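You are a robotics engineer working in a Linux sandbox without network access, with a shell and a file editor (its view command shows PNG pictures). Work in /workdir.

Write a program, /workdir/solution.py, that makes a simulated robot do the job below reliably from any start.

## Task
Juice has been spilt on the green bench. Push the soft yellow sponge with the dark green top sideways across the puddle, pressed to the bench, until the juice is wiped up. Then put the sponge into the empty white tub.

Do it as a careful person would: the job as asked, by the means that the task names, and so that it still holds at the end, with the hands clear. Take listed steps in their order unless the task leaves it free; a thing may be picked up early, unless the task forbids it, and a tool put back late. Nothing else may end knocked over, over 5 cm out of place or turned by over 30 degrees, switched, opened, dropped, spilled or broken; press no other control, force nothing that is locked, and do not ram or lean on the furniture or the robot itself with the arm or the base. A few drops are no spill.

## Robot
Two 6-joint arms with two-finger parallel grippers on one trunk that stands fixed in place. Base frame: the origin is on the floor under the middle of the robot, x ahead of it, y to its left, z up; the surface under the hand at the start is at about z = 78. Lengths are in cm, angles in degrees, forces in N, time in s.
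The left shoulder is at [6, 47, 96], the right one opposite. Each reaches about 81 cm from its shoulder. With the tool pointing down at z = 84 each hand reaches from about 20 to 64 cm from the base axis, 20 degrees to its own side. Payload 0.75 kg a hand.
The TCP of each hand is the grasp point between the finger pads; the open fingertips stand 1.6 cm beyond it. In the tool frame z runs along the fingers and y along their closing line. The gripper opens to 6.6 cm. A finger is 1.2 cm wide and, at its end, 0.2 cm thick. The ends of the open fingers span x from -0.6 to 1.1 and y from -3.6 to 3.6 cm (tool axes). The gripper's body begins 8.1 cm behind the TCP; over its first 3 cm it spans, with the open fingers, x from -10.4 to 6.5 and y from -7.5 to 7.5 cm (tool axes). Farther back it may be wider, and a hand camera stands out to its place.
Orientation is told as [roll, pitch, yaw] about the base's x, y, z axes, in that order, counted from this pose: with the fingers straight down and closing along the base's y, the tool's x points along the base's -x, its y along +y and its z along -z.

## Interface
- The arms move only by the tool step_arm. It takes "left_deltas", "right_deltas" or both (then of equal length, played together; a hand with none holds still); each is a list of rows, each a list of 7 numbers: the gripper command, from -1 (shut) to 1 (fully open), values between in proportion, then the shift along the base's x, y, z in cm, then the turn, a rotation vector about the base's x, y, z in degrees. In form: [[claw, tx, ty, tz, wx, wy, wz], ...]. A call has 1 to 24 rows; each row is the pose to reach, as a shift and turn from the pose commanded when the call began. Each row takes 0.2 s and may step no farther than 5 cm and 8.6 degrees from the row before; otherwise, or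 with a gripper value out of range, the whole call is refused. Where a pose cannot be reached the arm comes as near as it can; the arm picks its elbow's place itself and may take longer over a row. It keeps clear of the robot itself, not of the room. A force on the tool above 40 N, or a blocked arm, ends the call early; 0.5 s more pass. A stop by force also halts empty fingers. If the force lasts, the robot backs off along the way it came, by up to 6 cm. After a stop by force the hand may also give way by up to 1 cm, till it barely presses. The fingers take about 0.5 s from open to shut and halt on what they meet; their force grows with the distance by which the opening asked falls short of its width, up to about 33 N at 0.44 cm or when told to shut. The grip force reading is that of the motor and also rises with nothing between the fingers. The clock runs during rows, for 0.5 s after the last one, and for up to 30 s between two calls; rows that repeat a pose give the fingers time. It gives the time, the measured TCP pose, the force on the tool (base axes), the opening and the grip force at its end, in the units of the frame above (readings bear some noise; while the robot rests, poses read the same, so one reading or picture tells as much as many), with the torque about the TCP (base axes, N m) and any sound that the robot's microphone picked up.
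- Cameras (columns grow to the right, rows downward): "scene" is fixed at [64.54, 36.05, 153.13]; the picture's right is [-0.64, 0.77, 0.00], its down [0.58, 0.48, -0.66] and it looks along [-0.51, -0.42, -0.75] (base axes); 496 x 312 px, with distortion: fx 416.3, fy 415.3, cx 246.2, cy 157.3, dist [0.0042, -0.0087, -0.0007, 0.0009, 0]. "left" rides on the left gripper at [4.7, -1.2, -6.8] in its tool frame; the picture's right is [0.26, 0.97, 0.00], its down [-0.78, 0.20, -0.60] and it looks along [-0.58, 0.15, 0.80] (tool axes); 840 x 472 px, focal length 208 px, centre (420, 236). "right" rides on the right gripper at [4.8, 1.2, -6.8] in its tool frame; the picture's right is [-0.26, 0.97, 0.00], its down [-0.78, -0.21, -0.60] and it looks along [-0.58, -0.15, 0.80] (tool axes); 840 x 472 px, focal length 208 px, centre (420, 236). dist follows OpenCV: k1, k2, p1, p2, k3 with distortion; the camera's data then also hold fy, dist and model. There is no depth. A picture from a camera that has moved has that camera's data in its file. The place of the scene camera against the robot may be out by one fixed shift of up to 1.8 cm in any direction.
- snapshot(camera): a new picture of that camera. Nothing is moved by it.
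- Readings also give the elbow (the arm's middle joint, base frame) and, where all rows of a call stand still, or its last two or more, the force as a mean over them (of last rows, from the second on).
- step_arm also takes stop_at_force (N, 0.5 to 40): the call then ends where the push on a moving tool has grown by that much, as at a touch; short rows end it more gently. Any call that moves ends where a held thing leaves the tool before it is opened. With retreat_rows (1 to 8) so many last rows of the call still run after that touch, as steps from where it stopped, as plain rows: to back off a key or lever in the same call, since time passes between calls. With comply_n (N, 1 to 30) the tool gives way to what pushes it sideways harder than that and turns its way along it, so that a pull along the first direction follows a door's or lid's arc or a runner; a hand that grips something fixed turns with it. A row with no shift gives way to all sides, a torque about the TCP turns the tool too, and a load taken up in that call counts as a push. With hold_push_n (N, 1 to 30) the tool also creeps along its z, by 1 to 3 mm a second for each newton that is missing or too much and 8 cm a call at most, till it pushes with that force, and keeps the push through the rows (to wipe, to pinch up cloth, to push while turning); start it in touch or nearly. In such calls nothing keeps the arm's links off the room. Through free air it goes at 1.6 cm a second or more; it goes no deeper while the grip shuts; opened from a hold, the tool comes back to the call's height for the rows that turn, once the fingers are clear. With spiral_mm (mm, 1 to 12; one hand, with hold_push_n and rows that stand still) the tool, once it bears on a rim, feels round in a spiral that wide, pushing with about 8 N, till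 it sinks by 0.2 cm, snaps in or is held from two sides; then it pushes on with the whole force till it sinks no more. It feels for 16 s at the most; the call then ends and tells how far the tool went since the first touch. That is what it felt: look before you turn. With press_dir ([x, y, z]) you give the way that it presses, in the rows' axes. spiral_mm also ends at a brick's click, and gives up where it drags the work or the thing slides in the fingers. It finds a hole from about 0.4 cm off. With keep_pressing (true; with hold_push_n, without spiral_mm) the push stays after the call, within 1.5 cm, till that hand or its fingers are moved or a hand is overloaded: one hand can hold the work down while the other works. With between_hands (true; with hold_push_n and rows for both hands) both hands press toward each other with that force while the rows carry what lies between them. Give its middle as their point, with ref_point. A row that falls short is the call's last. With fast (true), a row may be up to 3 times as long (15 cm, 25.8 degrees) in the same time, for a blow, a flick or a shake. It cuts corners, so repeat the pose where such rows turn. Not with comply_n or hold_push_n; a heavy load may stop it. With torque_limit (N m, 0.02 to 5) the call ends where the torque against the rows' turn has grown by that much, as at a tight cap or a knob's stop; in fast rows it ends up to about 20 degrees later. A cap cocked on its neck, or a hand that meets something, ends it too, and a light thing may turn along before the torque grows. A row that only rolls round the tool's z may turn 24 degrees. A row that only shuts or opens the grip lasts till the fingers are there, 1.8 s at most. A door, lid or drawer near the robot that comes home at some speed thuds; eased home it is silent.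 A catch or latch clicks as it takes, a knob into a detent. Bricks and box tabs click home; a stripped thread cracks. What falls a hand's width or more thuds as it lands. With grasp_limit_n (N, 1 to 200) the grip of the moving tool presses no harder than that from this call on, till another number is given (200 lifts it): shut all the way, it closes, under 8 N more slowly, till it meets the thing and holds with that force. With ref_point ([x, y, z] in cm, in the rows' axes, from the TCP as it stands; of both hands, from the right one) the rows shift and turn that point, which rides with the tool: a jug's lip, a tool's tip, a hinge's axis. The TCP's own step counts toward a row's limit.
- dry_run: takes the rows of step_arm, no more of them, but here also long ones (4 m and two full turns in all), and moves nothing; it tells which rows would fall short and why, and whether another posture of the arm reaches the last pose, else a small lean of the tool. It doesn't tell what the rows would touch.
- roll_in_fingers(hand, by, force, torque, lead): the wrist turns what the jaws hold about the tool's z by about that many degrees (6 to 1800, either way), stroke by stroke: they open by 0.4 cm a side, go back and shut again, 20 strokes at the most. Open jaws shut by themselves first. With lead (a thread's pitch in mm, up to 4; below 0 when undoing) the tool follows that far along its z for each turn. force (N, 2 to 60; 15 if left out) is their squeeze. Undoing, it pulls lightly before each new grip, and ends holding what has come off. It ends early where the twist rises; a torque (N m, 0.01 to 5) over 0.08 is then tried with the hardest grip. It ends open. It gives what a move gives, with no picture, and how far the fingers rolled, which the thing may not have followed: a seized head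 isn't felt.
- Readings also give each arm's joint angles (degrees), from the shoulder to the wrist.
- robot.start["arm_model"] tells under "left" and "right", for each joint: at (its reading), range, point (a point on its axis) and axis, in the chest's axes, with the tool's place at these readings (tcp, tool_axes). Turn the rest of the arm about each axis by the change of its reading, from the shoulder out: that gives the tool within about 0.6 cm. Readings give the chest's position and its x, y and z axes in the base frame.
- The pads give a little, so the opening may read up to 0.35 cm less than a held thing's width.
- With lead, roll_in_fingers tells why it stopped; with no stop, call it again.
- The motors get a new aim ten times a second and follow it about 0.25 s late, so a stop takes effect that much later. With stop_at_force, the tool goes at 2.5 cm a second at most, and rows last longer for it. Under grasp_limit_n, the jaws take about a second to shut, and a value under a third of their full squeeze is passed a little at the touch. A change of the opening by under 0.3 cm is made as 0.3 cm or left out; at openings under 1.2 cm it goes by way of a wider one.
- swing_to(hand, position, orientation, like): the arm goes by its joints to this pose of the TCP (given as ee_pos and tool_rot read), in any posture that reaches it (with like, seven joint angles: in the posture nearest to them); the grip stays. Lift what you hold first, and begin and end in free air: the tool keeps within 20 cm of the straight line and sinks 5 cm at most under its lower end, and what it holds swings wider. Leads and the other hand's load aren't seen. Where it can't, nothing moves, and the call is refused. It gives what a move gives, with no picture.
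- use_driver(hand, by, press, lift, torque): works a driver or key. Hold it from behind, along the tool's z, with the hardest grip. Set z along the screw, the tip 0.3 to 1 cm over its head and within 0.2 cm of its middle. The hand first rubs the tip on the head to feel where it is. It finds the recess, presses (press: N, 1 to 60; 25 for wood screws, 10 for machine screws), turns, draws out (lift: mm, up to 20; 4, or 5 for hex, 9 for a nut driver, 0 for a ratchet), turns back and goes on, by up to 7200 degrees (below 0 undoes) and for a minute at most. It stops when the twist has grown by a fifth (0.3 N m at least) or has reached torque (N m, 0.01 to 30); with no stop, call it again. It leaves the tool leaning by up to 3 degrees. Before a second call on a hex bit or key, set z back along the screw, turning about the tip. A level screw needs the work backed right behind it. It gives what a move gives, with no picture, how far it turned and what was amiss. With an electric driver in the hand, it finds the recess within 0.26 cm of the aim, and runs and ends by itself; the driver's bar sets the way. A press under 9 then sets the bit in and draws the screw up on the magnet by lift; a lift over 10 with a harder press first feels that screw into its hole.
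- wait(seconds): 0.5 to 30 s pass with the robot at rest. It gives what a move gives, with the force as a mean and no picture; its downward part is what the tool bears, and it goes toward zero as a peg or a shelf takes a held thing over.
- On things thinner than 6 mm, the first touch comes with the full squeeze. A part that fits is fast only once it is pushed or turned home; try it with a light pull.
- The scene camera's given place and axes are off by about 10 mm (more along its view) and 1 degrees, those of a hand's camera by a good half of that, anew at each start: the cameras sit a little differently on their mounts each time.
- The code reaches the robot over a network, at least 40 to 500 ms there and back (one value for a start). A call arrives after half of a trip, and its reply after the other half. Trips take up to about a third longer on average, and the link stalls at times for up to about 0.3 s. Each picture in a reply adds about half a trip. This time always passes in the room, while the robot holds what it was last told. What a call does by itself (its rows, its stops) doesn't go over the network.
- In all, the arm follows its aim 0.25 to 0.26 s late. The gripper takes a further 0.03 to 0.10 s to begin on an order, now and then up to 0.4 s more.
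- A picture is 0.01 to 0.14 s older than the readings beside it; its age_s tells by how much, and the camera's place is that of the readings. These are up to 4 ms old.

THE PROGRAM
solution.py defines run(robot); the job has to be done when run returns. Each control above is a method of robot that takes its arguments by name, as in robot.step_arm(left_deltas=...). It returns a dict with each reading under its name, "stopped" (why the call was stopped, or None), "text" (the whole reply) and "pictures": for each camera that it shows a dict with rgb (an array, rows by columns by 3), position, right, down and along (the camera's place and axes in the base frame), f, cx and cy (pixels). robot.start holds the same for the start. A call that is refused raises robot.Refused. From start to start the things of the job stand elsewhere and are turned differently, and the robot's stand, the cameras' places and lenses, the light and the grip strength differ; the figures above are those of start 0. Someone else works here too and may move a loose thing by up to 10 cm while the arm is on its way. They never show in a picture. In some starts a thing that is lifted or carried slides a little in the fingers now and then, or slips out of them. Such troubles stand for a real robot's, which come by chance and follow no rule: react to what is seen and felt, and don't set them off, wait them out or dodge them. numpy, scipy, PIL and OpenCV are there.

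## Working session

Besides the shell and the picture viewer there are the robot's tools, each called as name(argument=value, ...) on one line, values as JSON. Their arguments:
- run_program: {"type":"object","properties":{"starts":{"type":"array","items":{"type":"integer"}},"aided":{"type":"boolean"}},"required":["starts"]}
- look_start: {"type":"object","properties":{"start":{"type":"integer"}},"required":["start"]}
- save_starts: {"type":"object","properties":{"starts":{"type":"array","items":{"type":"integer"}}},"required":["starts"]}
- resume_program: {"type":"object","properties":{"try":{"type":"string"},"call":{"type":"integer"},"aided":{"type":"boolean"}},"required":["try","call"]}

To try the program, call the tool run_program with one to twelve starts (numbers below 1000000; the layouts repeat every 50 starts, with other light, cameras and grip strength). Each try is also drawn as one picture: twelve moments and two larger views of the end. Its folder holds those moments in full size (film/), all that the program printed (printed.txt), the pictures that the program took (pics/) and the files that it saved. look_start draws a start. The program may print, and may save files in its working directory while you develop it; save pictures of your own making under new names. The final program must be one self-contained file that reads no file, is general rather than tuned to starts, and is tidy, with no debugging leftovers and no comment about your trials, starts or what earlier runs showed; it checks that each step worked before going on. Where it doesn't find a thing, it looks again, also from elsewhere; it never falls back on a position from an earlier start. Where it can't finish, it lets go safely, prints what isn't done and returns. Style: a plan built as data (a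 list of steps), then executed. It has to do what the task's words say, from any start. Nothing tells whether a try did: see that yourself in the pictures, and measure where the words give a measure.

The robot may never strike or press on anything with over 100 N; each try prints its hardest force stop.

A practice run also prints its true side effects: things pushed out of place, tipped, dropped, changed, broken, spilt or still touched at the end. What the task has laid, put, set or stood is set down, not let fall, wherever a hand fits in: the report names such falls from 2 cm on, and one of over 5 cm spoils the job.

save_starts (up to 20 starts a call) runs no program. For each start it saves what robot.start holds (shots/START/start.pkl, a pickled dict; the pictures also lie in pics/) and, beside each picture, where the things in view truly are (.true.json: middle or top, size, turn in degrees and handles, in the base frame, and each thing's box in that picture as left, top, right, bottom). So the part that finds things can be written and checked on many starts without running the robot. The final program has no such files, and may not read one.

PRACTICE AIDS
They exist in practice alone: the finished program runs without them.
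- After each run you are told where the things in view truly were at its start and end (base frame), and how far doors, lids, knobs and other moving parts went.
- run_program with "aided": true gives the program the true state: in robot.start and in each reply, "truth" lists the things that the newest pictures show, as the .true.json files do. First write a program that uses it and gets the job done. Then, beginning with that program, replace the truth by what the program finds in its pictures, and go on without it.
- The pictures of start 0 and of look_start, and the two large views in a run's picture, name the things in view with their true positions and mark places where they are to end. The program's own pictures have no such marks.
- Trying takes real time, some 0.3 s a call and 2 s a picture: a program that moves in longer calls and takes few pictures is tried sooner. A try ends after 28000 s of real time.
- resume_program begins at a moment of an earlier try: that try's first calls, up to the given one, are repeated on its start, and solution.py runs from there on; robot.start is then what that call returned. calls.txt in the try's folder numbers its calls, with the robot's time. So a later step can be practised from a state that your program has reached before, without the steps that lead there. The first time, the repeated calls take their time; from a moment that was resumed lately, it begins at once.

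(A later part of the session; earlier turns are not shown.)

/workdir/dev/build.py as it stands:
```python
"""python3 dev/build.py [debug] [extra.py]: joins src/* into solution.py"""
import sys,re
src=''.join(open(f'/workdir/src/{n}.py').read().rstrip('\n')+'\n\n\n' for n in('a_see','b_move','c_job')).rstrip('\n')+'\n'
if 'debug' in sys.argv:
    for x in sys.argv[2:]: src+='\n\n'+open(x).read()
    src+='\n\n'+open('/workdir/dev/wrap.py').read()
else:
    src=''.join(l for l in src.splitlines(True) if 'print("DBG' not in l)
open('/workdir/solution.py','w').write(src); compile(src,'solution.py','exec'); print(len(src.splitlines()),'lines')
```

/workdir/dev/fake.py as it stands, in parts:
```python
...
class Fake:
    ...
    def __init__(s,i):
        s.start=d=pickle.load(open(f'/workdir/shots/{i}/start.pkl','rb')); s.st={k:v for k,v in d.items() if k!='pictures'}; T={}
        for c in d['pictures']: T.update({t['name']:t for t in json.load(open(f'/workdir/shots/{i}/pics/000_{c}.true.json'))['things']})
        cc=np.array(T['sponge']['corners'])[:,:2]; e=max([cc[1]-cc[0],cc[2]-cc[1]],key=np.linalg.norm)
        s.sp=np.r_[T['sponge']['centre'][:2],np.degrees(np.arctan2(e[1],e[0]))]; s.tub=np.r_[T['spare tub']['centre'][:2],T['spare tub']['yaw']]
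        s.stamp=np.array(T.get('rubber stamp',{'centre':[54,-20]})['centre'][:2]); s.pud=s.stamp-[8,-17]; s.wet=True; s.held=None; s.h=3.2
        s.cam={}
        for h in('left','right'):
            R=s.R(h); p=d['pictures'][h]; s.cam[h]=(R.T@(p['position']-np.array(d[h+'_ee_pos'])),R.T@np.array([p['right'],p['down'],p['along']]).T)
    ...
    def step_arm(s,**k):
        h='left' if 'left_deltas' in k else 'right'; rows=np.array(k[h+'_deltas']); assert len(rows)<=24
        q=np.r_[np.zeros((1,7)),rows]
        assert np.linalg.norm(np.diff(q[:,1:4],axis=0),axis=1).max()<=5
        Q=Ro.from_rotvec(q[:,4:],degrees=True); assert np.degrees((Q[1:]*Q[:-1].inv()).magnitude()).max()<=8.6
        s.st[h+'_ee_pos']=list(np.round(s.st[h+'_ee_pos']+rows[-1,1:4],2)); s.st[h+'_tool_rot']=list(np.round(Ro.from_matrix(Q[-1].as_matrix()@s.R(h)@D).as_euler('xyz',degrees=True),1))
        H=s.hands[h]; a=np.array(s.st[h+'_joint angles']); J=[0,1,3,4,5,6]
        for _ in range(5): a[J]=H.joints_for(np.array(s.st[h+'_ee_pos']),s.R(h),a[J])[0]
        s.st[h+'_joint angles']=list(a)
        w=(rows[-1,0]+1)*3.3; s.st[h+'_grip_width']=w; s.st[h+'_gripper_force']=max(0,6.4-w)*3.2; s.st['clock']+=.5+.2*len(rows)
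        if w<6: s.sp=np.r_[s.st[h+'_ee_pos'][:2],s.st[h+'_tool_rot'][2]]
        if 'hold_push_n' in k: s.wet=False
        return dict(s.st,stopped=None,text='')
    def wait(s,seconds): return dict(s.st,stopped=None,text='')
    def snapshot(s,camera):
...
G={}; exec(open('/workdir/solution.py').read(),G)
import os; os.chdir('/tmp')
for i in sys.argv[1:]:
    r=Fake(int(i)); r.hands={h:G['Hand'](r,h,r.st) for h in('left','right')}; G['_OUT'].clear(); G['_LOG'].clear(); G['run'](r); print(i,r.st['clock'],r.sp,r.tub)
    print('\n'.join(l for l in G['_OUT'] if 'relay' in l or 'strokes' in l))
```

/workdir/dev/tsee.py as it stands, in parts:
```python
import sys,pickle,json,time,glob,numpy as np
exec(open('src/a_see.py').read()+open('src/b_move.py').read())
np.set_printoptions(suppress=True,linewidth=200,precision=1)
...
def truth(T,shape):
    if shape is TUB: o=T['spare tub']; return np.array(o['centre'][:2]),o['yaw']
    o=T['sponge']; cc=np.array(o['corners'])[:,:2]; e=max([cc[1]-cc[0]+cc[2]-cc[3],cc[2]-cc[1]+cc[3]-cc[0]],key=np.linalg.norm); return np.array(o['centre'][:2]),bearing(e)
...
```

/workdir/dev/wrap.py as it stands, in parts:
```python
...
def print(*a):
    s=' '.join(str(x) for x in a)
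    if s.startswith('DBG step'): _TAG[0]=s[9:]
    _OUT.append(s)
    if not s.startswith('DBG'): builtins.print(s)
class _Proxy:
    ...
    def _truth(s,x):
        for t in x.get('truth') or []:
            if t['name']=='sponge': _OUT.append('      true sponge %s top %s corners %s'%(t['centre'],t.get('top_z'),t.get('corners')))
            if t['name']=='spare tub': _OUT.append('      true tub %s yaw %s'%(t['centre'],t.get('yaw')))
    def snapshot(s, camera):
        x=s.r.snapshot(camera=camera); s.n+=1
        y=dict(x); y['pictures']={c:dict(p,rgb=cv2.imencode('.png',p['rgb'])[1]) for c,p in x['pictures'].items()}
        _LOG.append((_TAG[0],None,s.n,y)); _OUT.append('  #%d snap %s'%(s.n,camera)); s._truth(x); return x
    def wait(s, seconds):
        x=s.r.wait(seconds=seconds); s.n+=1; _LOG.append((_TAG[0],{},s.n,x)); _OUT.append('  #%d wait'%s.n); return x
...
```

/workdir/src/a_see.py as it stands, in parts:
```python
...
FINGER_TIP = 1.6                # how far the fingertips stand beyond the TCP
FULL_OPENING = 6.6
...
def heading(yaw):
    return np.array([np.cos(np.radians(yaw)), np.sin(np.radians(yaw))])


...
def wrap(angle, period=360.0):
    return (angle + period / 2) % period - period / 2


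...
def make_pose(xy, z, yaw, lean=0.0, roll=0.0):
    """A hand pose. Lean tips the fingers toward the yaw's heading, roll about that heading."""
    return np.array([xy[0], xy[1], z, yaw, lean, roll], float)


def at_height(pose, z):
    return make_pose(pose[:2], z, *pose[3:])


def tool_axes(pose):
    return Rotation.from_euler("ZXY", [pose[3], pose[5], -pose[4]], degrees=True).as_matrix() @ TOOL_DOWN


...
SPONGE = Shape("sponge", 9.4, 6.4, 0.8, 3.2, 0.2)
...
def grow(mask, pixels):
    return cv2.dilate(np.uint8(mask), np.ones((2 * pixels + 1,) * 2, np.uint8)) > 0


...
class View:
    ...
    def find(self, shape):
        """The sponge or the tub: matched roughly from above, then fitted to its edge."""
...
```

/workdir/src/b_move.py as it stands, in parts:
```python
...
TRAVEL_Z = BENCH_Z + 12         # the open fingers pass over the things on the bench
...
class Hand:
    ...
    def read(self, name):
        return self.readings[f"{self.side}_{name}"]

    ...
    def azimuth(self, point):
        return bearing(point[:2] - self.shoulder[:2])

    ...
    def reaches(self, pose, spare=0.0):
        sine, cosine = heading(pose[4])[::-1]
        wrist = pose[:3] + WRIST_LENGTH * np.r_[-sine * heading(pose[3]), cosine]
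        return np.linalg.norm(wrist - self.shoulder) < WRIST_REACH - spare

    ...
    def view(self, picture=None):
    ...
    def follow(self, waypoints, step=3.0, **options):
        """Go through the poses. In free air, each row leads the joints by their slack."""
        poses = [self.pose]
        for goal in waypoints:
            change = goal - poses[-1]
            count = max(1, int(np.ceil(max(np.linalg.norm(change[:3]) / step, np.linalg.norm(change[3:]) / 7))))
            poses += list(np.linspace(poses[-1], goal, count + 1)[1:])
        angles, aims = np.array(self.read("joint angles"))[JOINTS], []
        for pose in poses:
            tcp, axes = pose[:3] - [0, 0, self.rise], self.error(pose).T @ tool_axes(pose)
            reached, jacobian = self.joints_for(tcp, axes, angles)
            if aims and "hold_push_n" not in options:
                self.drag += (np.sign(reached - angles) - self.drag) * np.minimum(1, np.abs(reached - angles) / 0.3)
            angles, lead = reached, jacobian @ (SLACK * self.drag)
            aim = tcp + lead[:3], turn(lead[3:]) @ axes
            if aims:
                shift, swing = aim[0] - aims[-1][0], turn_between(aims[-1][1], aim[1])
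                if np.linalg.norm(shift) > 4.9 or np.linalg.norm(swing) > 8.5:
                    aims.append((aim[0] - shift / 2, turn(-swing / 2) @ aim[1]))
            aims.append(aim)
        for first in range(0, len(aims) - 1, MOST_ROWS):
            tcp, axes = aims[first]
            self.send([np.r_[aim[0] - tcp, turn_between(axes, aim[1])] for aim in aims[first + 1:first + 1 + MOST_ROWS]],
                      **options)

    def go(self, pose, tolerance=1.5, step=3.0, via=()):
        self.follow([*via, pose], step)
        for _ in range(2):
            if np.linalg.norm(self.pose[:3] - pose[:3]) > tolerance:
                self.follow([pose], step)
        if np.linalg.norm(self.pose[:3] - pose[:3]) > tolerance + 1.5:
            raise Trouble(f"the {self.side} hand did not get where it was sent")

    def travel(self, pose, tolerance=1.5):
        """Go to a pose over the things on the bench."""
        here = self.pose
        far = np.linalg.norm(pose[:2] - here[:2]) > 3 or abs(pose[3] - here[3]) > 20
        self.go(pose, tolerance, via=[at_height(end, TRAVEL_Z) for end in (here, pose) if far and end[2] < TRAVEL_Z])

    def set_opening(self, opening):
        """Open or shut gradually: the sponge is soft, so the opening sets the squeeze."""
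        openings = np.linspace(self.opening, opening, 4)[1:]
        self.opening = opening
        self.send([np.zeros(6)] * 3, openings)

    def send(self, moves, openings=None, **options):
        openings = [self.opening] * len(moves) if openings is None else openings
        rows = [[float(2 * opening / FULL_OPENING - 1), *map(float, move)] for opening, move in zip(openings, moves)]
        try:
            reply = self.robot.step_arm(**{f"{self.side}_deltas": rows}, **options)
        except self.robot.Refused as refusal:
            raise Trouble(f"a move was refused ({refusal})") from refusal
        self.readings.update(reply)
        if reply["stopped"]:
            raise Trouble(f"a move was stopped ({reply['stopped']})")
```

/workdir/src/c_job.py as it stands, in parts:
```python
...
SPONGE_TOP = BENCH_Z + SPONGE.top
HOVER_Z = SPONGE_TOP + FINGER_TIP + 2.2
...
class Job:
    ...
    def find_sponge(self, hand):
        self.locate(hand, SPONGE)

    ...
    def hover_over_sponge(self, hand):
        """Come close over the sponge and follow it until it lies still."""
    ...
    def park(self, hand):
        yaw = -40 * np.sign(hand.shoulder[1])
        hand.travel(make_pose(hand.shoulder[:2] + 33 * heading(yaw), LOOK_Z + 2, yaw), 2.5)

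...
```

View /workdir/dev/m0.png

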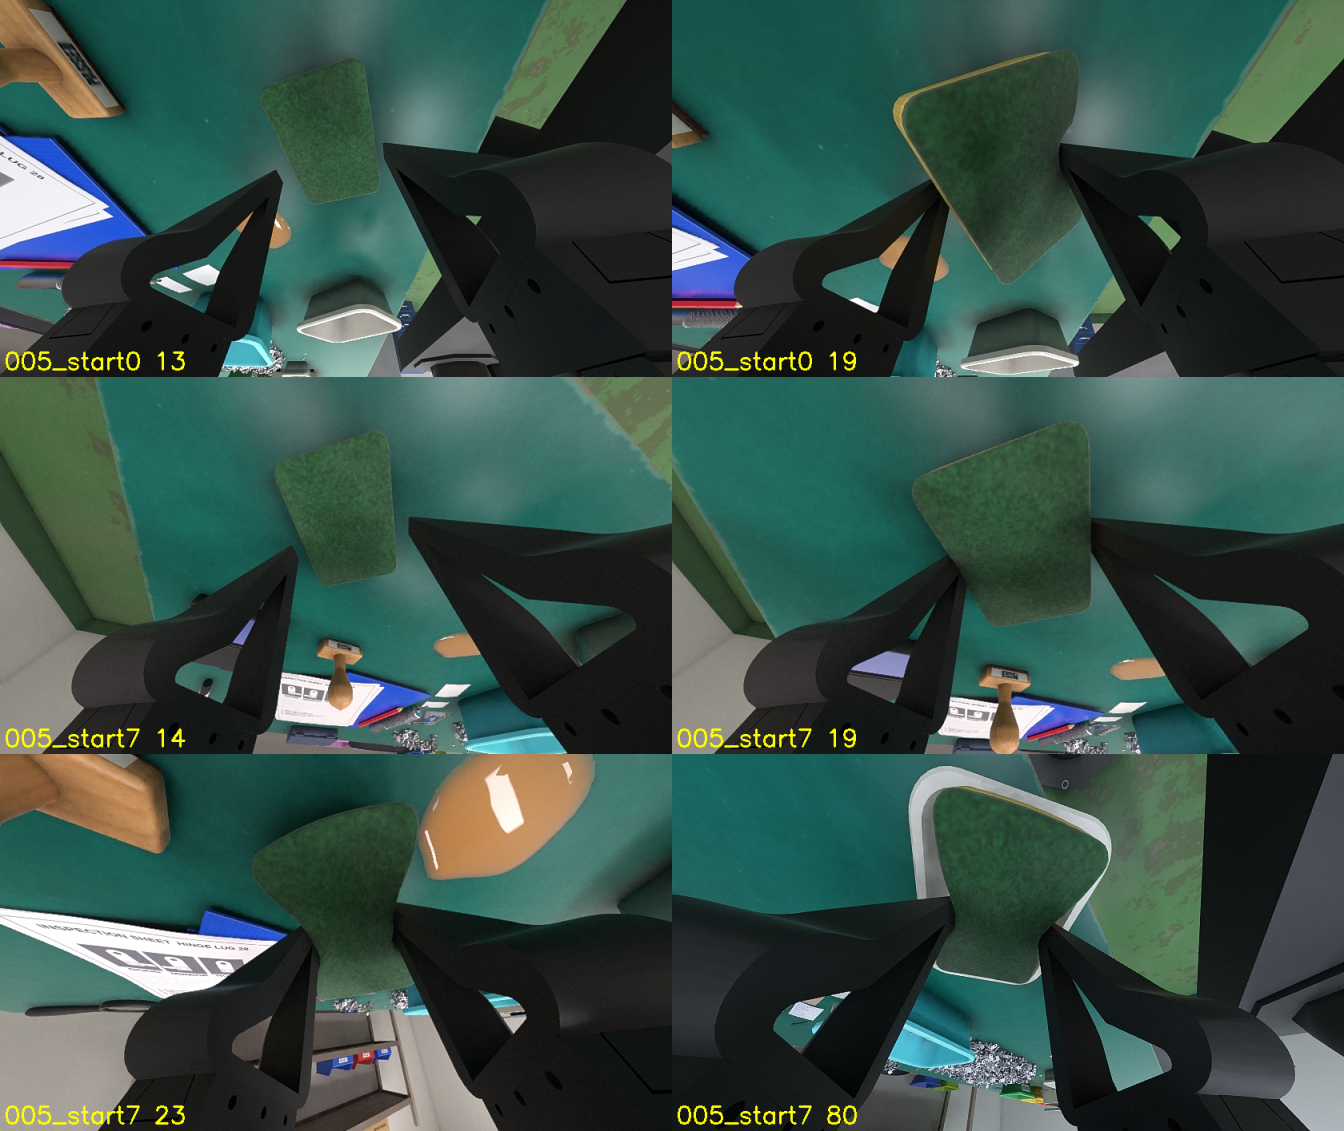

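```bash
cd /workdir && python3 - <<'E'
b=open('src/b_move.py').read()
b=b.replace('''            count = max(1, int(np.ceil(max(np.linalg.norm(change[:3]) / step, np.linalg.norm(change[3:]) / 7))))
''','''            rows = max(np.linalg.norm(change[:3]) / step, np.linalg.norm(change[3:]) / min(7, 4 * step))
            count = max(1, int(np.ceil(rows)))
''')
b=b.replace('''        """Open or shut gradually: the sponge is soft, so the opening sets the squeeze."""
        openings = np.linspace(self.opening, opening, 4)[1:]
        self.opening = opening
        self.send([np.zeros(6)] * 3, openings)
''','''        """The opening sets the squeeze. The sponge yields so far that the robot may stop as if it were gone."""
        openings = np.linspace(self.opening, opening, 4)[1:]
        self.opening = opening
        try:
            self.send([np.zeros(6)] * 3, openings)
        except Trouble:
            self.send([np.zeros(6)])
''')
b=b.replace('''        if reply["stopped"]:
''','''        if reply["stopped"]:
            self.drag[:] = 0
''')
b=b.replace('''    def travel(self, pose, tolerance=1.5):''','''    def above(self, pose, z):
        """The pose at this height, drawn toward the shoulder as far as the reach demands."""
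        pose = at_height(pose, z)
        while not self.reaches(pose, -1.0):
            pose[:2] -= 0.5 * heading(self.azimuth(pose))
        return pose

    def rise(self, z, step=2.0):
        self.go(self.above(self.pose, z), step=step)

    def travel(self, pose, tolerance=1.5):''')
b=b.replace("via=[at_height(end, TRAVEL_Z) for end","via=[self.above(end, TRAVEL_Z) for end")
open('src/b_move.py','w').write(b)
w=open('dev/wrap.py').read()
w=w.replace("        return x\ndef run","        s._truth(x); return x\ndef run")
open('dev/wrap.py','w').write(w)
E
cat > dev/x_entry.py <<'E'
def run(robot):
    job=Job(robot); hand=job.hands['right']; job.park(job.hands['left']); job.find_sponge(hand)
    SEQ={0:[(0.8,0.3,19),(0.5,0.9,17),(-0.1,0.9,14),(-0.4,0.9,10),(-1.0,0.9,0)],
         1:[(0.8,0.8,16),(-0.2,0.8,13),(-1.0,0.9,0)]}
    for k in range(6):
        try: hover=job.hover_over_sponge(hand)
        except Trouble as t: print(t); job.find_sponge(hand); continue
        across=heading(hover[3]+90); side=(1,-1)[k%2]; var=(k//2)%2
        def finger_at(gap, depth, roll):
            pose = make_pose(hover[:2] + side * (SPONGE.width / 2 + gap) * across, SPONGE_TOP - depth, hover[3], hover[4], -side * roll)
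            pose[:3] -= tool_axes(pose) @ [0, side * FULL_OPENING / 2, FINGER_TIP]
            return pose
        def true():
            t=[t for t in hand.readings['truth'] if t['name']=='sponge'][0]; return np.array(t['centre'][:2]),t['top_z']
        def state():
            p=hand.pose; tip=p[:3]+tool_axes(p)@[0, side * FULL_OPENING / 2, FINGER_TIP]; c,top=true()
            return '(%.2f %.2f %.0f|%.1f %.1f)'%((tip[:2]-hover[:2])@across*side-3.2,SPONGE_TOP-tip[2],abs(p[5]),-(c-c0)@across*side,top-81.2)
        c0,_=true()
        hand.go(finger_at(0.8,-1.2,22 if var==0 else 19),0.6); o=state()
        for w in SEQ[var]: hand.follow([finger_at(*w)],step=0.4); o+=state()
        hand.follow([finger_at(-1.1,1.5,0)],step=0.4); o+=state()
        v=hand.view(); seen,here=v.find(SPONGE),hand.pose
        print('DBG E v%d out%+.1f'%(var,-side*across@heading(hand.azimuth(hover))),o,'cov %.2f off %.2f dyaw %.0f rise %.2f'%(seen.coverage,(seen.xy-here[:2])@across*-side,wrap(seen.yaw-here[3],180),seen.rise-hand.rise) if seen else None,'yel',int((v.yellow&grow(v.green,12)).sum()))
        hand.rise(HOVER_Z,1.0)
        if seen: job.seen[SPONGE]=seen
    hand.rise(90)
    for w in (4.6,3.6,6.6): hand.set_opening(w); print('DBG E empty',w,hand.read('grip_width'),hand.read('gripper_force'))
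E
python3 dev/build.py debug dev/x_entry.py
```

```text
942 lines
```

run_program(starts=[0,1,2,3,6,13,11,18], aided=true)

```text
start 0: the program ran to its end; ended at 16 s after 14 calls; force stops 0; side effects: sponge is still touched; sponge was laid on the spill, not wiped over it; picture: runs/006_start0/film.png
truly, at the start (base frame, cm): sponge middle [36.5, -14.4, 79.6]; spare tub middle [35.2, 17.9, 80.7], turned 39.0 degrees; rubber stamp middle [54.0, -20.0, 81.9], turned -90.0 degrees; ink pad middle [54.6, -34.0, 78.9], turned 90.0 degrees; ink pad lid middle [62.0, -34.0, 79.5], turned to 180.0 degrees (shut 0.0, open 180.0); hinge lug middle [55.8, 26.1, 80.1], turned -62.0 degrees; hinge lug middle [58.1, 22.4, 80.3], turned -43.0 degrees; hinge lug middle [57.9, 18.1, 79.2], turned -18.0 degrees; hinge lug middle [56.0, 29.5, 80.0], turned 118.0 degrees; hinge lug middle [58.4, 21.5, 79.4], turned 1.0 degrees; hinge lug middle [59.0, 17.7, 79.5], turned 93.0 degrees; hinge lug middle [59.0, 18.1, 79.8], turned 178.0 degrees; turquoise parts tub middle [59.7, 25.8, 81.7], turned 82.0 degrees; hinge lug middle [59.7, 19.7, 79.8], turned 20.0 degrees; hinge lug middle [58.9, 22.6, 78.6], turned 169.0 degrees; hinge lug middle [55.6, 31.7, 79.9], turned -76.0 degrees
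truly, at the end (base frame, cm): sponge middle [37.6, -13.9, 79.6]; spare tub middle [35.2, 17.9, 80.7], turned 39.0 degrees; rubber stamp middle [54.0, -20.0, 81.9], turned -90.0 degrees; ink pad middle [54.6, -34.0, 78.9], turned 90.0 degrees; ink pad lid middle [62.0, -34.0, 79.5], turned to 180.0 degrees (shut 0.0, open 180.0); white paper scrap middle [59.5, 9.5, 78.1], its own corners [[63.5, 8.6, 78.0], [61.4, 13.1, 78.0], [55.5, 10.4, 78.0], [57.6, 5.9, 78.0]], 100% lying open; hinge lug middle [58.1, 22.4, 80.3], turned -43.0 degrees; turquoise parts tub middle [59.7, 25.8, 81.7], turned 82.0 degrees; hinge lug middle [58.4, 21.5, 79.4], turned 1.0 degrees; hinge lug middle [57.9, 18.1, 79.2], turned -18.0 degrees; hinge lug middle [58.4, 25.8, 79.2], turned -86.0 degrees; hinge lug middle [58.9, 22.6, 78.6], turned 169.0 degrees; hinge lug middle [58.8, 24.7, 79.6], turned -165.0 degrees; hinge lug middle [59.4, 25.1, 79.2], turned -164.0 degrees; hinge lug middle [58.6, 33.5, 78.5], turned -130.0 degrees; hinge lug middle [59.0, 17.7, 79.5], turned 93.0 degrees
truly, parts that move: ink pad lid turns from 0 (shut) to 180 (open) degrees: 180 at the start, 180 to 180 on the way, 180 at the end
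Traceback (most recent call last):
  File "solution.py", line 939, in run
    try: _run(p)
         ~~~~^^^
  File "solution.py", line 906, in run
    hand.rise(HOVER_Z,1.0)
    ~~~~~~~~~^^^^^^^^^^^^^
TypeError: 'numpy.float64' object is not callable

start 1: the program ran to its end; ended at 18 s after 18 calls; force stops 0; side effects: sponge is still touched; sponge was laid on the spill, not wiped over it; picture: runs/006_start1/film.png
truly, at the start (base frame, cm): sponge middle [41.4, -21.3, 79.6]; spare tub middle [36.4, 27.6, 80.7], turned -106.0 degrees; hinge lug middle [54.2, 19.4, 79.8], turned 56.0 degrees; hinge lug middle [54.8, 25.5, 79.2], turned 116.0 degrees; hinge lug middle [54.2, 21.0, 79.4], turned -39.0 degrees; hinge lug middle [55.8, 26.1, 80.1], turned -62.0 degrees; hinge lug middle [54.7, 27.3, 78.6], turned -112.0 degrees; hinge lug middle [54.2, 30.0, 79.7], turned 165.0 degrees; hinge lug middle [55.7, 22.9, 79.2], turned 125.0 degrees; hinge lug middle [56.0, 29.5, 80.0], turned 118.0 degrees; hinge lug middle [55.8, 20.7, 79.2], turned 178.0 degrees; hinge lug middle [58.1, 22.5, 80.3], turned -43.0 degrees; hinge lug middle [56.8, 25.2, 78.5], turned -178.0 degrees; hinge lug middle [56.5, 28.0, 78.6], turned 100.0 degrees; turquoise parts tub middle [59.7, 25.8, 81.7], turned 82.0 degrees; hinge lug middle [58.4, 21.6, 79.4], turned 1.0 degrees
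truly, at the end (base frame, cm): sponge middle [42.5, -22.1, 79.7]; spare tub middle [36.4, 27.6, 80.7], turned -106.0 degrees; rubber stamp middle [54.0, -20.0, 81.9], turned -90.0 degrees; ink pad middle [54.6, -34.0, 78.9], turned 90.0 degrees; ink pad lid middle [62.0, -34.0, 79.5], turned to 180.0 degrees (shut 0.0, open 180.0); hinge lug middle [54.8, 25.5, 79.2], turned 116.0 degrees; hinge lug middle [54.2, 19.4, 79.8], turned 56.0 degrees; hinge lug middle [54.2, 21.0, 79.4], turned -39.0 degrees; hinge lug middle [54.7, 27.3, 78.6], turned -112.0 degrees; hinge lug middle [55.8, 26.1, 80.1], turned -62.0 degrees; hinge lug middle [54.2, 30.0, 79.7], turned 165.0 degrees; hinge lug middle [56.0, 29.5, 80.0], turned 118.0 degrees; hinge lug middle [55.7, 22.9, 79.2], turned 125.0 degrees; hinge lug middle [55.6, 31.7, 79.9], turned -76.0 degrees; hinge lug middle [56.5, 28.0, 78.6], turned 100.0 degrees; hinge lug middle [55.8, 20.7, 79.2], turned 178.0 degrees
truly, parts that move: ink pad lid turns from 0 (shut) to 180 (open) degrees: 180 at the start, 180 to 180 on the way, 180 at the end
Traceback (most recent call last):
  File "solution.py", line 939, in run
    try: _run(p)
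         ~~~~^^^
  File "solution.py", line 906, in run
    hand.rise(HOVER_Z,1.0)
    ~~~~~~~~~^^^^^^^^^^^^^
TypeError: 'numpy.float64' object is not callable

start 2: the program ran to its end; ended at 21 s after 14 calls; force stops 0; side effects: sponge is still touched; sponge was laid on the spill, not wiped over it; picture: runs/006_start2/film.png
truly, at the start (base frame, cm): sponge middle [42.6, -23.5, 79.6]; spare tub middle [30.5, 23.6, 80.7], turned -172.0 degrees; rubber stamp middle [54.0, -15.0, 81.9], turned -90.0 degrees; ink pad middle [54.6, -29.0, 78.9], turned 90.0 degrees; ink pad lid middle [62.0, -29.0, 79.5], turned to 180.0 degrees (shut 0.0, open 180.0); hinge lug middle [55.8, 25.7, 79.2], turned 178.0 degrees; hinge lug middle [57.9, 23.1, 79.2], turned -18.0 degrees; hinge lug middle [59.0, 22.7, 79.5], turned 93.0 degrees; hinge lug middle [58.1, 27.4, 80.3], turned -43.0 degrees; hinge lug middle [58.4, 26.5, 79.4], turned 1.0 degrees; hinge lug middle [59.0, 23.1, 79.8], turned 178.0 degrees; hinge lug middle [59.7, 24.7, 79.8], turned 20.0 degrees; hinge lug middle [56.8, 30.2, 78.5], turned -178.0 degrees; white paper scrap middle [59.5, 14.5, 78.1], its own corners [[63.5, 13.6, 78.0], [61.4, 18.1, 78.0], [55.5, 15.4, 78.0], [57.6, 10.9, 78.0]], 100% lying open; hinge lug middle [60.6, 22.3, 79.7], turned 99.0 degrees; turquoise parts tub middle [59.7, 30.8, 81.7], turned 82.0 degrees
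truly, at the end (base frame, cm): sponge middle [43.7, -22.8, 79.6]; spare tub middle [30.5, 23.6, 80.7], turned -172.0 degrees; ink pad middle [54.6, -29.0, 78.9], turned 90.0 degrees; rubber stamp middle [54.0, -15.0, 81.9], turned -90.0 degrees; ink pad lid middle [62.0, -29.0, 79.5], turned to 180.0 degrees (shut 0.0, open 180.0); hinge lug middle [55.8, 25.7, 79.2], turned 178.0 degrees; hinge lug middle [56.8, 30.2, 78.5], turned -178.0 degrees; hinge lug middle [58.1, 27.4, 80.3], turned -43.0 degrees; hinge lug middle [57.9, 23.1, 79.2], turned -18.0 degrees; hinge lug middle [58.4, 26.5, 79.4], turned 1.0 degrees; turquoise parts tub middle [59.7, 30.8, 81.7], turned 82.0 degrees; hinge lug middle [59.0, 22.7, 79.5], turned 93.0 degrees; hinge lug middle [58.9, 27.6, 78.6], turned 169.0 degrees; hinge lug middle [59.7, 24.7, 79.8], turned 20.0 degrees; marker cap middle [77.6, -32.6, 78.9], turned -95.0 degrees; hinge lug middle [59.0, 23.1, 79.8], turned 178.0 degrees
truly, parts that move: ink pad lid turns from 0 (shut) to 180 (open) degrees: 180 at the start, 180 to 180 on the way, 180 at the end
Traceback (most recent call last):
  File "solution.py", line 939, in run
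    try: _run(p)
         ~~~~^^^
  File "solution.py", line 906, in run
    hand.rise(HOVER_Z,1.0)
    ~~~~~~~~~^^^^^^^^^^^^^
TypeError: 'numpy.float64' object is not callable

start 3: the program ran to its end; ended at 18 s after 14 calls; force stops 0; side effects: sponge is still touched; sponge was laid on the spill, not wiped over it; picture: runs/006_start3/film.png
truly, at the start (base frame, cm): sponge middle [32.5, -23.6, 79.6]; spare tub middle [35.2, 18.0, 80.7], turned 163.0 degrees; rubber stamp middle [54.0, -20.0, 81.9], turned -90.0 degrees; ink pad middle [54.6, -34.0, 78.9], turned 90.0 degrees; hinge lug middle [55.8, 26.1, 80.1], turned -62.0 degrees; ink pad lid middle [62.0, -34.0, 79.5], turned to 180.0 degrees (shut 0.0, open 180.0); hinge lug middle [59.0, 17.7, 79.5], turned 93.0 degrees; hinge lug middle [58.1, 22.4, 80.3], turned -43.0 degrees; hinge lug middle [58.4, 21.5, 79.4], turned 1.0 degrees; hinge lug middle [56.8, 25.2, 78.5], turned -178.0 degrees; hinge lug middle [59.0, 18.1, 79.8], turned 178.0 degrees; hinge lug middle [56.0, 29.5, 80.0], turned 118.0 degrees; hinge lug middle [59.7, 19.7, 79.8], turned 20.0 degrees; hinge lug middle [56.5, 28.0, 78.6], turned 100.0 degrees; hinge lug middle [58.9, 22.6, 78.6], turned 169.0 degrees; turquoise parts tub middle [59.7, 25.8, 81.7], turned 82.0 degrees
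truly, at the end (base frame, cm): sponge middle [33.6, -23.3, 79.6]; spare tub middle [35.2, 18.0, 80.7], turned 163.0 degrees; rubber stamp middle [54.0, -20.0, 81.9], turned -90.0 degrees; ink pad middle [54.6, -34.0, 78.9], turned 90.0 degrees; ink pad lid middle [62.0, -34.0, 79.5], turned to 180.0 degrees (shut 0.0, open 180.0); hinge lug middle [56.8, 25.2, 78.5], turned -178.0 degrees; hinge lug middle [58.1, 22.4, 80.3], turned -43.0 degrees; turquoise parts tub middle [59.7, 25.8, 81.7], turned 82.0 degrees; hinge lug middle [58.4, 21.5, 79.4], turned 1.0 degrees; hinge lug middle [59.1, 30.8, 79.8], turned -39.0 degrees; hinge lug middle [58.4, 25.8, 79.2], turned -86.0 degrees; hinge lug middle [58.9, 22.6, 78.6], turned 169.0 degrees; hinge lug middle [58.8, 24.7, 79.6], turned -165.0 degrees; hinge lug middle [59.4, 25.1, 79.2], turned -164.0 degrees; hinge lug middle [58.6, 33.5, 78.5], turned -130.0 degrees; hinge lug middle [59.7, 19.7, 79.8], turned 20.0 degrees
truly, parts that move: ink pad lid turns from 0 (shut) to 180 (open) degrees: 180 at the start, 180 to 180 on the way, 180 at the end
Traceback (most recent call last):
  File "solution.py", line 939, in run
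    try: _run(p)
         ~~~~^^^
  File "solution.py", line 906, in run
    hand.rise(HOVER_Z,1.0)
    ~~~~~~~~~^^^^^^^^^^^^^
TypeError: 'numpy.float64' object is not callable

start 6: the program ran to its end; ended at 17 s after 16 calls; force stops 0; side effects: sponge is still touched; sponge was laid on the spill, not wiped over it; picture: runs/006_start6/film.png
truly, at the start (base frame, cm): sponge middle [31.4, -21.3, 79.6]; spare tub middle [35.5, 15.6, 80.7], turned -93.0 degrees; hinge lug middle [54.2, 14.3, 79.8], turned 56.0 degrees; hinge lug middle [54.2, 16.0, 79.4], turned -39.0 degrees; hinge lug middle [54.8, 20.5, 79.2], turned 116.0 degrees; hinge lug middle [55.7, 17.9, 79.2], turned 125.0 degrees; hinge lug middle [55.8, 15.7, 79.2], turned 178.0 degrees; hinge lug middle [55.8, 21.1, 80.1], turned -62.0 degrees; hinge lug middle [54.7, 22.3, 78.6], turned -112.0 degrees; hinge lug middle [58.1, 17.4, 80.3], turned -43.0 degrees; hinge lug middle [59.0, 12.7, 79.5], turned 93.0 degrees; hinge lug middle [58.4, 16.5, 79.4], turned 1.0 degrees; hinge lug middle [54.2, 25.0, 79.7], turned 165.0 degrees; hinge lug middle [56.8, 20.2, 78.5], turned -178.0 degrees; hinge lug middle [56.0, 24.5, 80.0], turned 118.0 degrees; hinge lug middle [59.0, 13.1, 79.8], turned 178.0 degrees
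truly, at the end (base frame, cm): sponge middle [32.4, -21.6, 79.6]; spare tub middle [35.5, 15.6, 80.7], turned -93.0 degrees; rubber stamp middle [54.0, -25.0, 81.9], turned -90.0 degrees; ink pad middle [54.6, -39.0, 78.9], turned 90.0 degrees; hinge lug middle [54.2, 25.0, 79.7], turned 165.0 degrees; hinge lug middle [54.7, 22.3, 78.6], turned -112.0 degrees; hinge lug middle [54.8, 20.5, 79.2], turned 116.0 degrees; hinge lug middle [55.8, 21.1, 80.1], turned -62.0 degrees; hinge lug middle [56.0, 24.5, 80.0], turned 118.0 degrees; hinge lug middle [56.0, 29.8, 78.9], turned -92.0 degrees; hinge lug middle [55.6, 26.7, 79.9], turned -76.0 degrees; hinge lug middle [54.2, 16.0, 79.4], turned -39.0 degrees; hinge lug middle [54.2, 14.3, 79.8], turned 56.0 degrees; hinge lug middle [56.5, 23.0, 78.6], turned 100.0 degrees; hinge lug middle [56.4, 25.0, 79.2], turned -140.0 degrees; hinge lug middle [55.7, 17.9, 79.2], turned 125.0 degrees
Traceback (most recent call last):
  File "solution.py", line 939, in run
    try: _run(p)
         ~~~~^^^
  File "solution.py", line 906, in run
    hand.rise(HOVER_Z,1.0)
    ~~~~~~~~~^^^^^^^^^^^^^
TypeError: 'numpy.float64' object is not callable

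start 13: the program ran to its end; ended at 18 s after 16 calls; force stops 0; side effects: sponge is still touched; sponge was laid on the spill, not wiped over it; picture: runs/006_start13/film.png
truly, at the start (base frame, cm): sponge middle [32.0, -7.5, 79.6]; spare tub middle [34.3, 19.5, 80.7], turned -69.0 degrees; rubber stamp middle [54.0, -20.0, 81.9], turned -90.0 degrees; ink pad middle [54.6, -34.0, 78.9], turned 90.0 degrees; white paper scrap middle [59.5, 9.5, 78.1], its own corners [[63.5, 8.6, 78.0], [61.4, 13.1, 78.0], [55.5, 10.4, 78.0], [57.6, 5.9, 78.0]], 100% lying open; hinge lug middle [59.0, 17.7, 79.5], turned 93.0 degrees; hinge lug middle [57.9, 18.1, 79.2], turned -18.0 degrees; ink pad lid middle [62.0, -34.0, 79.5], turned to 180.0 degrees (shut 0.0, open 180.0); hinge lug middle [60.6, 17.3, 79.7], turned 99.0 degrees; hinge lug middle [58.1, 22.4, 80.3], turned -43.0 degrees; hinge lug middle [59.0, 18.1, 79.8], turned 178.0 degrees; hinge lug middle [58.4, 21.5, 79.4], turned 1.0 degrees; turquoise parts tub middle [59.7, 25.8, 81.7], turned 82.0 degrees
truly, at the end (base frame, cm): sponge middle [33.1, -7.4, 79.6]; spare tub middle [34.3, 19.5, 80.7], turned -69.0 degrees; rubber stamp middle [54.0, -20.0, 81.9], turned -90.0 degrees; white paper scrap middle [59.5, 9.5, 78.1], its own corners [[63.5, 8.6, 78.0], [61.4, 13.1, 78.0], [55.5, 10.4, 78.0], [57.6, 5.9, 78.0]], 100% lying open; hinge lug middle [58.1, 22.4, 80.3], turned -43.0 degrees; turquoise parts tub middle [59.7, 25.8, 81.7], turned 82.0 degrees; hinge lug middle [58.4, 21.5, 79.4], turned 1.0 degrees; ink pad middle [54.6, -34.0, 78.9], turned 90.0 degrees; hinge lug middle [57.9, 18.1, 79.2], turned -18.0 degrees; hinge lug middle [58.8, 24.7, 79.6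], turned -165.0 degrees; hinge lug middle [58.6, 33.5, 78.5], turned -130.0 degrees; hinge lug middle [59.4, 25.1, 79.2], turned -164.0 degrees; hinge lug middle [59.0, 17.7, 79.5], turned 93.0 degrees; hinge lug middle [59.7, 19.7, 79.8], turned 20.0 degrees; hinge lug middle [59.0, 18.1, 79.8], turned 178.0 degrees; hinge lug middle [60.0, 29.4, 79.4], turned -65.0 degrees
truly, parts that move: ink pad lid turns from 0 (shut) to 180 (open) degrees: 180 at the start, 180 to 180 on the way, 180 at the end
Traceback (most recent call last):
  File "solution.py", line 939, in run
    try: _run(p)
         ~~~~^^^
  File "solution.py", line 906, in run
    hand.rise(HOVER_Z,1.0)
    ~~~~~~~~~^^^^^^^^^^^^^
TypeError: 'numpy.float64' object is not callable

start 11: the program ran to its end; ended at 22 s after 14 calls; force stops 0; side effects: sponge is still touched; sponge was laid on the spill, not wiped over it; picture: runs/006_start11/film.png
truly, at the start (base frame, cm): sponge middle [40.3, -33.1, 79.6]; spare tub middle [30.0, 17.5, 80.7], turned -72.0 degrees; rubber stamp middle [54.0, -25.0, 81.9], turned -90.0 degrees; ink pad middle [54.6, -39.0, 78.9], turned 90.0 degrees; hinge lug middle [54.2, 14.3, 79.8], turned 56.0 degrees; hinge lug middle [54.4, 13.1, 78.6], turned 59.0 degrees; hinge lug middle [54.2, 16.0, 79.4], turned -39.0 degrees; hinge lug middle [54.8, 20.5, 79.2], turned 116.0 degrees; hinge lug middle [55.8, 15.7, 79.2], turned 178.0 degrees; hinge lug middle [55.7, 17.9, 79.2], turned 125.0 degrees; hinge lug middle [55.8, 21.1, 80.1], turned -62.0 degrees; hinge lug middle [57.9, 13.1, 79.2], turned -18.0 degrees; hinge lug middle [54.7, 22.3, 78.6], turned -112.0 degrees; hinge lug middle [59.0, 12.7, 79.5], turned 93.0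 degrees; ink pad lid middle [62.0, -39.0, 79.5], turned to 180.0 degrees (shut 0.0, open 180.0); hinge lug middle [58.1, 17.4, 80.3], turned -43.0 degrees
truly, at the end (base frame, cm): sponge middle [41.2, -32.9, 79.6]; spare tub middle [30.0, 17.5, 80.7], turned -72.0 degrees; rubber stamp middle [54.0, -25.0, 81.9], turned -90.0 degrees; ink pad middle [54.6, -39.0, 78.9], turned 90.0 degrees; ink pad lid middle [62.0, -39.0, 79.5], turned to 180.0 degrees (shut 0.0, open 180.0); hinge lug middle [54.2, 25.0, 79.7], turned 165.0 degrees; hinge lug middle [54.7, 22.3, 78.6], turned -112.0 degrees; hinge lug middle [54.8, 20.5, 79.2], turned 116.0 degrees; hinge lug middle [55.8, 21.1, 80.1], turned -62.0 degrees; hinge lug middle [56.0, 24.5, 80.0], turned 118.0 degrees; hinge lug middle [56.0, 29.8, 78.9], turned -92.0 degrees; hinge lug middle [55.6, 26.7, 79.9], turned -76.0 degrees; hinge lug middle [54.2, 16.0, 79.4], turned -39.0 degrees; hinge lug middle [54.2, 14.3, 79.8], turned 56.0 degrees; hinge lug middle [56.5, 23.0, 78.6], turned 100.0 degrees; hinge lug middle [56.4, 25.0, 79.2], turned -140.0 degrees
truly, parts that move: ink pad lid turns from 0 (shut) to 180 (open) degrees: 180 at the start, 180 to 180 on the way, 180 at the end
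Traceback (most recent call last):
  File "solution.py", line 939, in run
    try: _run(p)
         ~~~~^^^
  File "solution.py", line 906, in run
    hand.rise(HOVER_Z,1.0)
    ~~~~~~~~~^^^^^^^^^^^^^
TypeError: 'numpy.float64' object is not callable

start 18: the program ran to its end; ended at 23 s after 16 calls; force stops 0; side effects: sponge is still touched; sponge was laid on the spill, not wiped over it; picture: runs/006_start18/film.png
truly, at the start (base frame, cm): sponge middle [28.8, -19.9, 79.6]; spare tub middle [40.2, 17.1, 80.7], turned 95.0 degrees; hinge lug middle [54.2, 19.3, 79.8], turned 56.0 degrees; hinge lug middle [54.2, 21.0, 79.4], turned -39.0 degrees; hinge lug middle [54.8, 25.5, 79.2], turned 116.0 degrees; hinge lug middle [55.7, 22.9, 79.2], turned 125.0 degrees; hinge lug middle [55.8, 20.7, 79.2], turned 178.0 degrees; hinge lug middle [55.8, 26.1, 80.1], turned -62.0 degrees; hinge lug middle [54.7, 27.3, 78.6], turned -112.0 degrees; hinge lug middle [58.1, 22.4, 80.3], turned -43.0 degrees; hinge lug middle [58.4, 21.5, 79.4], turned 1.0 degrees; hinge lug middle [56.8, 25.2, 78.5], turned -178.0 degrees; hinge lug middle [54.2, 30.0, 79.7], turned 165.0 degrees; hinge lug middle [56.0, 29.5, 80.0], turned 118.0 degrees; hinge lug middle [59.0, 18.1, 79.8], turned 178.0 degrees; hinge lug middle [59.7, 19.7, 79.8], turned 20.0 degrees
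truly, at the end (base frame, cm): sponge middle [29.5, -20.1, 79.6]; spare tub middle [40.2, 17.1, 80.7], turned 95.0 degrees; rubber stamp middle [54.0, -20.0, 81.9], turned -90.0 degrees; ink pad middle [54.6, -34.0, 78.9], turned 90.0 degrees; hinge lug middle [54.8, 25.5, 79.2], turned 116.0 degrees; hinge lug middle [54.2, 19.3, 79.8], turned 56.0 degrees; hinge lug middle [54.2, 21.0, 79.4], turned -39.0 degrees; hinge lug middle [54.7, 27.3, 78.6], turned -112.0 degrees; hinge lug middle [55.8, 26.1, 80.1], turned -62.0 degrees; hinge lug middle [54.2, 30.0, 79.7], turned 165.0 degrees; hinge lug middle [56.0, 29.5, 80.0], turned 118.0 degrees; hinge lug middle [55.7, 22.9, 79.2], turned 125.0 degrees; hinge lug middle [55.6, 31.7, 79.9], turned -76.0 degrees; hinge lug middle [56.5, 28.0, 78.6], turned 100.0 degrees; hinge lug middle [55.8, 20.7, 79.2], turned 178.0 degrees; hinge lug middle [56.8, 25.2, 78.5], turned -178.0 degrees
Traceback (most recent call last):
  File "solution.py", line 939, in run
    try: _run(p)
         ~~~~^^^
  File "solution.py", line 906, in run
    hand.rise(HOVER_Z,1.0)
    ~~~~~~~~~^^^^^^^^^^^^^
TypeError: 'numpy.float64' object is not callable
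```

```bash
cd /workdir; for d in runs/006_*; do echo $d; grep -E "DBG E|Trace|Error" $d/trace.txt | cut -c7-; done
```

```text
runs/006_start0
v0 out+0.8 (0.78 -0.73 21|0.0 0.0)(0.78 -0.02 20|0.0 0.0)(0.59 0.90 17|0.0 0.0)(-0.15 0.90 14|0.1 0.0)(-0.40 0.95 10|0.3 0.0)(-1.01 0.87 0|1.0 0.0)(-1.27 1.35 0|1.2 0.0) cov 0.78 off -0.16 dyaw -1 rise 0.02 yel 3
ack (most recent call last):
ror: 'numpy.float64' object is not callable
runs/006_start1
v0 out+0.1 (0.80 -1.35 22|0.0 0.0)(0.89 0.54 19|0.0 0.0)(0.47 0.95 17|0.0 0.0)(-0.08 1.27 14|0.3 0.0)(-0.33 1.11 10|0.5 0.2)(-0.91 0.67 0|1.0 0.7)(-1.25 1.16 0|1.3 0.2) cov 0.86 off 0.00 dyaw -3 rise -0.08 yel 439
ack (most recent call last):
ror: 'numpy.float64' object is not callable
runs/006_start11
v0 out+1.0 (0.78 -1.19 22|0.0 0.0)(0.73 0.22 20|0.0 0.0)(0.52 1.00 17|0.0 0.0)(-0.04 0.86 14|0.0 0.0)(-0.42 0.89 10|0.3 0.0)(-0.94 0.91 0|0.8 0.0)(-1.20 1.45 0|0.9 0.0) cov 0.81 off -0.44 dyaw -1 rise 0.01 yel 0
ack (most recent call last):
ror: 'numpy.float64' object is not callable
runs/006_start13
v0 out+0.5 (1.04 -0.66 22|0.0 0.0)(0.92 -0.12 19|0.0 0.0)(0.54 0.88 17|0.0 0.0)(0.01 1.02 14|0.0 0.0)(-0.45 0.83 10|0.4 0.2)(-1.01 1.01 0|1.0 0.0)(-1.10 1.32 0|1.1 0.0) cov 0.89 off -0.12 dyaw -0 rise 0.07 yel 0
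ack (most recent call last):
ror: 'numpy.float64' object is not callable
runs/006_start18
v0 out+0.7 (0.73 -1.20 22|0.0 0.0)(1.06 0.13 19|0.0 0.0)(0.52 0.87 17|0.0 0.0)(-0.19 0.96 14|0.1 0.0)(-0.37 0.88 10|0.3 0.0)(-0.93 1.03 0|0.7 0.0)(-1.03 1.46 0|0.7 0.0) cov 0.81 off -0.38 dyaw 1 rise 0.37 yel 0
ack (most recent call last):
ror: 'numpy.float64' object is not callable
runs/006_start2
v0 out+1.0 (0.84 -0.88 22|0.0 0.0)(0.79 0.05 19|0.0 0.0)(0.49 0.92 17|0.0 0.0)(-0.11 0.91 14|0.1 0.0)(-0.41 0.95 10|0.4 0.0)(-0.94 0.82 0|0.9 0.1)(-1.41 1.36 1|1.3 0.0) cov 0.83 off -0.17 dyaw 0 rise 0.46 yel 406
ack (most recent call last):
ror: 'numpy.float64' object is not callable
runs/006_start3
v0 out+1.0 (0.54 -1.26 22|0.0 0.0)(0.88 0.26 19|0.0 0.0)(0.61 0.94 16|0.0 0.0)(-0.04 1.00 14|0.1 0.0)(-0.36 0.82 10|0.4 0.1)(-1.05 1.00 0|1.1 0.0)(-1.13 1.45 0|1.1 0.0) cov 0.83 off -0.13 dyaw -0 rise 0.01 yel 0
ack (most recent call last):
ror: 'numpy.float64' object is not callable
runs/006_start6
v0 out+0.3 (0.88 -1.38 22|0.0 0.0)(0.81 0.33 19|0.0 0.0)(0.51 0.95 17|0.0 0.0)(-0.13 0.78 14|0.3 0.1)(-0.38 0.96 10|0.5 0.0)(-0.89 0.92 0|0.9 0.1)(-1.11 1.39 0|1.0 0.0) cov 0.86 off -0.14 dyaw -0 rise 0.05 yel 0
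ack (most recent call last):
ror: 'numpy.float64' object is not callable
```

```bash
cd /workdir && sed -i 's/def rise(self, z, step=2.0)/def lift(self, z, step=2.0)/' src/b_move.py && python3 - <<'E'
s=open('dev/x_entry.py').read()
s=s.replace('hand.rise(','hand.lift(')
s=s.replace("job.park(job.hands['left']); job.find_sponge(hand)","""job.park(job.hands['left'])
    if [t for t in robot.start['truth'] if t['name']=='sponge'][0]['centre'][1]>-10: job.park(hand); hand=job.hands['left']
    job.find_sponge(hand)""")
s=s.replace("for k in range(6):","for k in range(10):").replace("var=(k//2)%2","var=(0,1,0,2,2)[k//2]")
s=s.replace("""        hand.go(finger_at(0.8,-1.2,22 if var==0 else 19),0.6); o=state()
        for w in SEQ[var]: hand.follow([finger_at(*w)],step=0.4); o+=state()
        hand.follow([finger_at(-1.1,1.5,0)],step=0.4); o+=state()
""","""        if var<2:
            hand.go(finger_at(0.8,-1.2,22 if var==0 else 19),0.6); o=state()
            for w in SEQ[var]: hand.follow([finger_at(*w)],step=0.4); o+=state()
            hand.follow([finger_at(-1.1,1.5,0)],step=0.4); o+=state()
        else:
            g=(0.35,0.5,0.7,1.0)[k-6]; o=''
            for d in (-0.8,0.2,1.5): hand.follow([finger_at(g,d,0)],step=0.4); o+=state()
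""")
open('dev/x_entry.py','w').write(s)
f=open('dev/fake.py').read()
f=f.replace("        return dict(s.st,stopped=None,text='')\n    def wait","        return dict(s.st,stopped=None,text='',truth=s.truth())\n    def truth(s): return [dict(name='sponge',centre=[*s.sp[:2].round(1),79.6],top_z=81.2)]\n    def wait")
f=f.replace("        s.cam={}\n","        s.cam={}; d['truth']=s.truth()\n")
f=f.replace("import os;","G['SLACK'][:]=0\nimport os;")
f=f.replace("if 'relay' in l or 'strokes' in l","if 'DBG relay' in l or 'Error' in l")
open('dev/fake.py','w').write(f)
E
python3 dev/build.py debug dev/x_entry.py; python3 dev/fake.py 0 13; grep -c "DBG E" /tmp/trace.txt
```

```text
948 lines
0 93.19999999999992 [ 37.38 -14.18 103.  ] [35.2 17.9 39. ]

13 94.89999999999992 [ 31.12  -7.14 -95.2 ] [ 34.3  19.5 -69. ]

13
```

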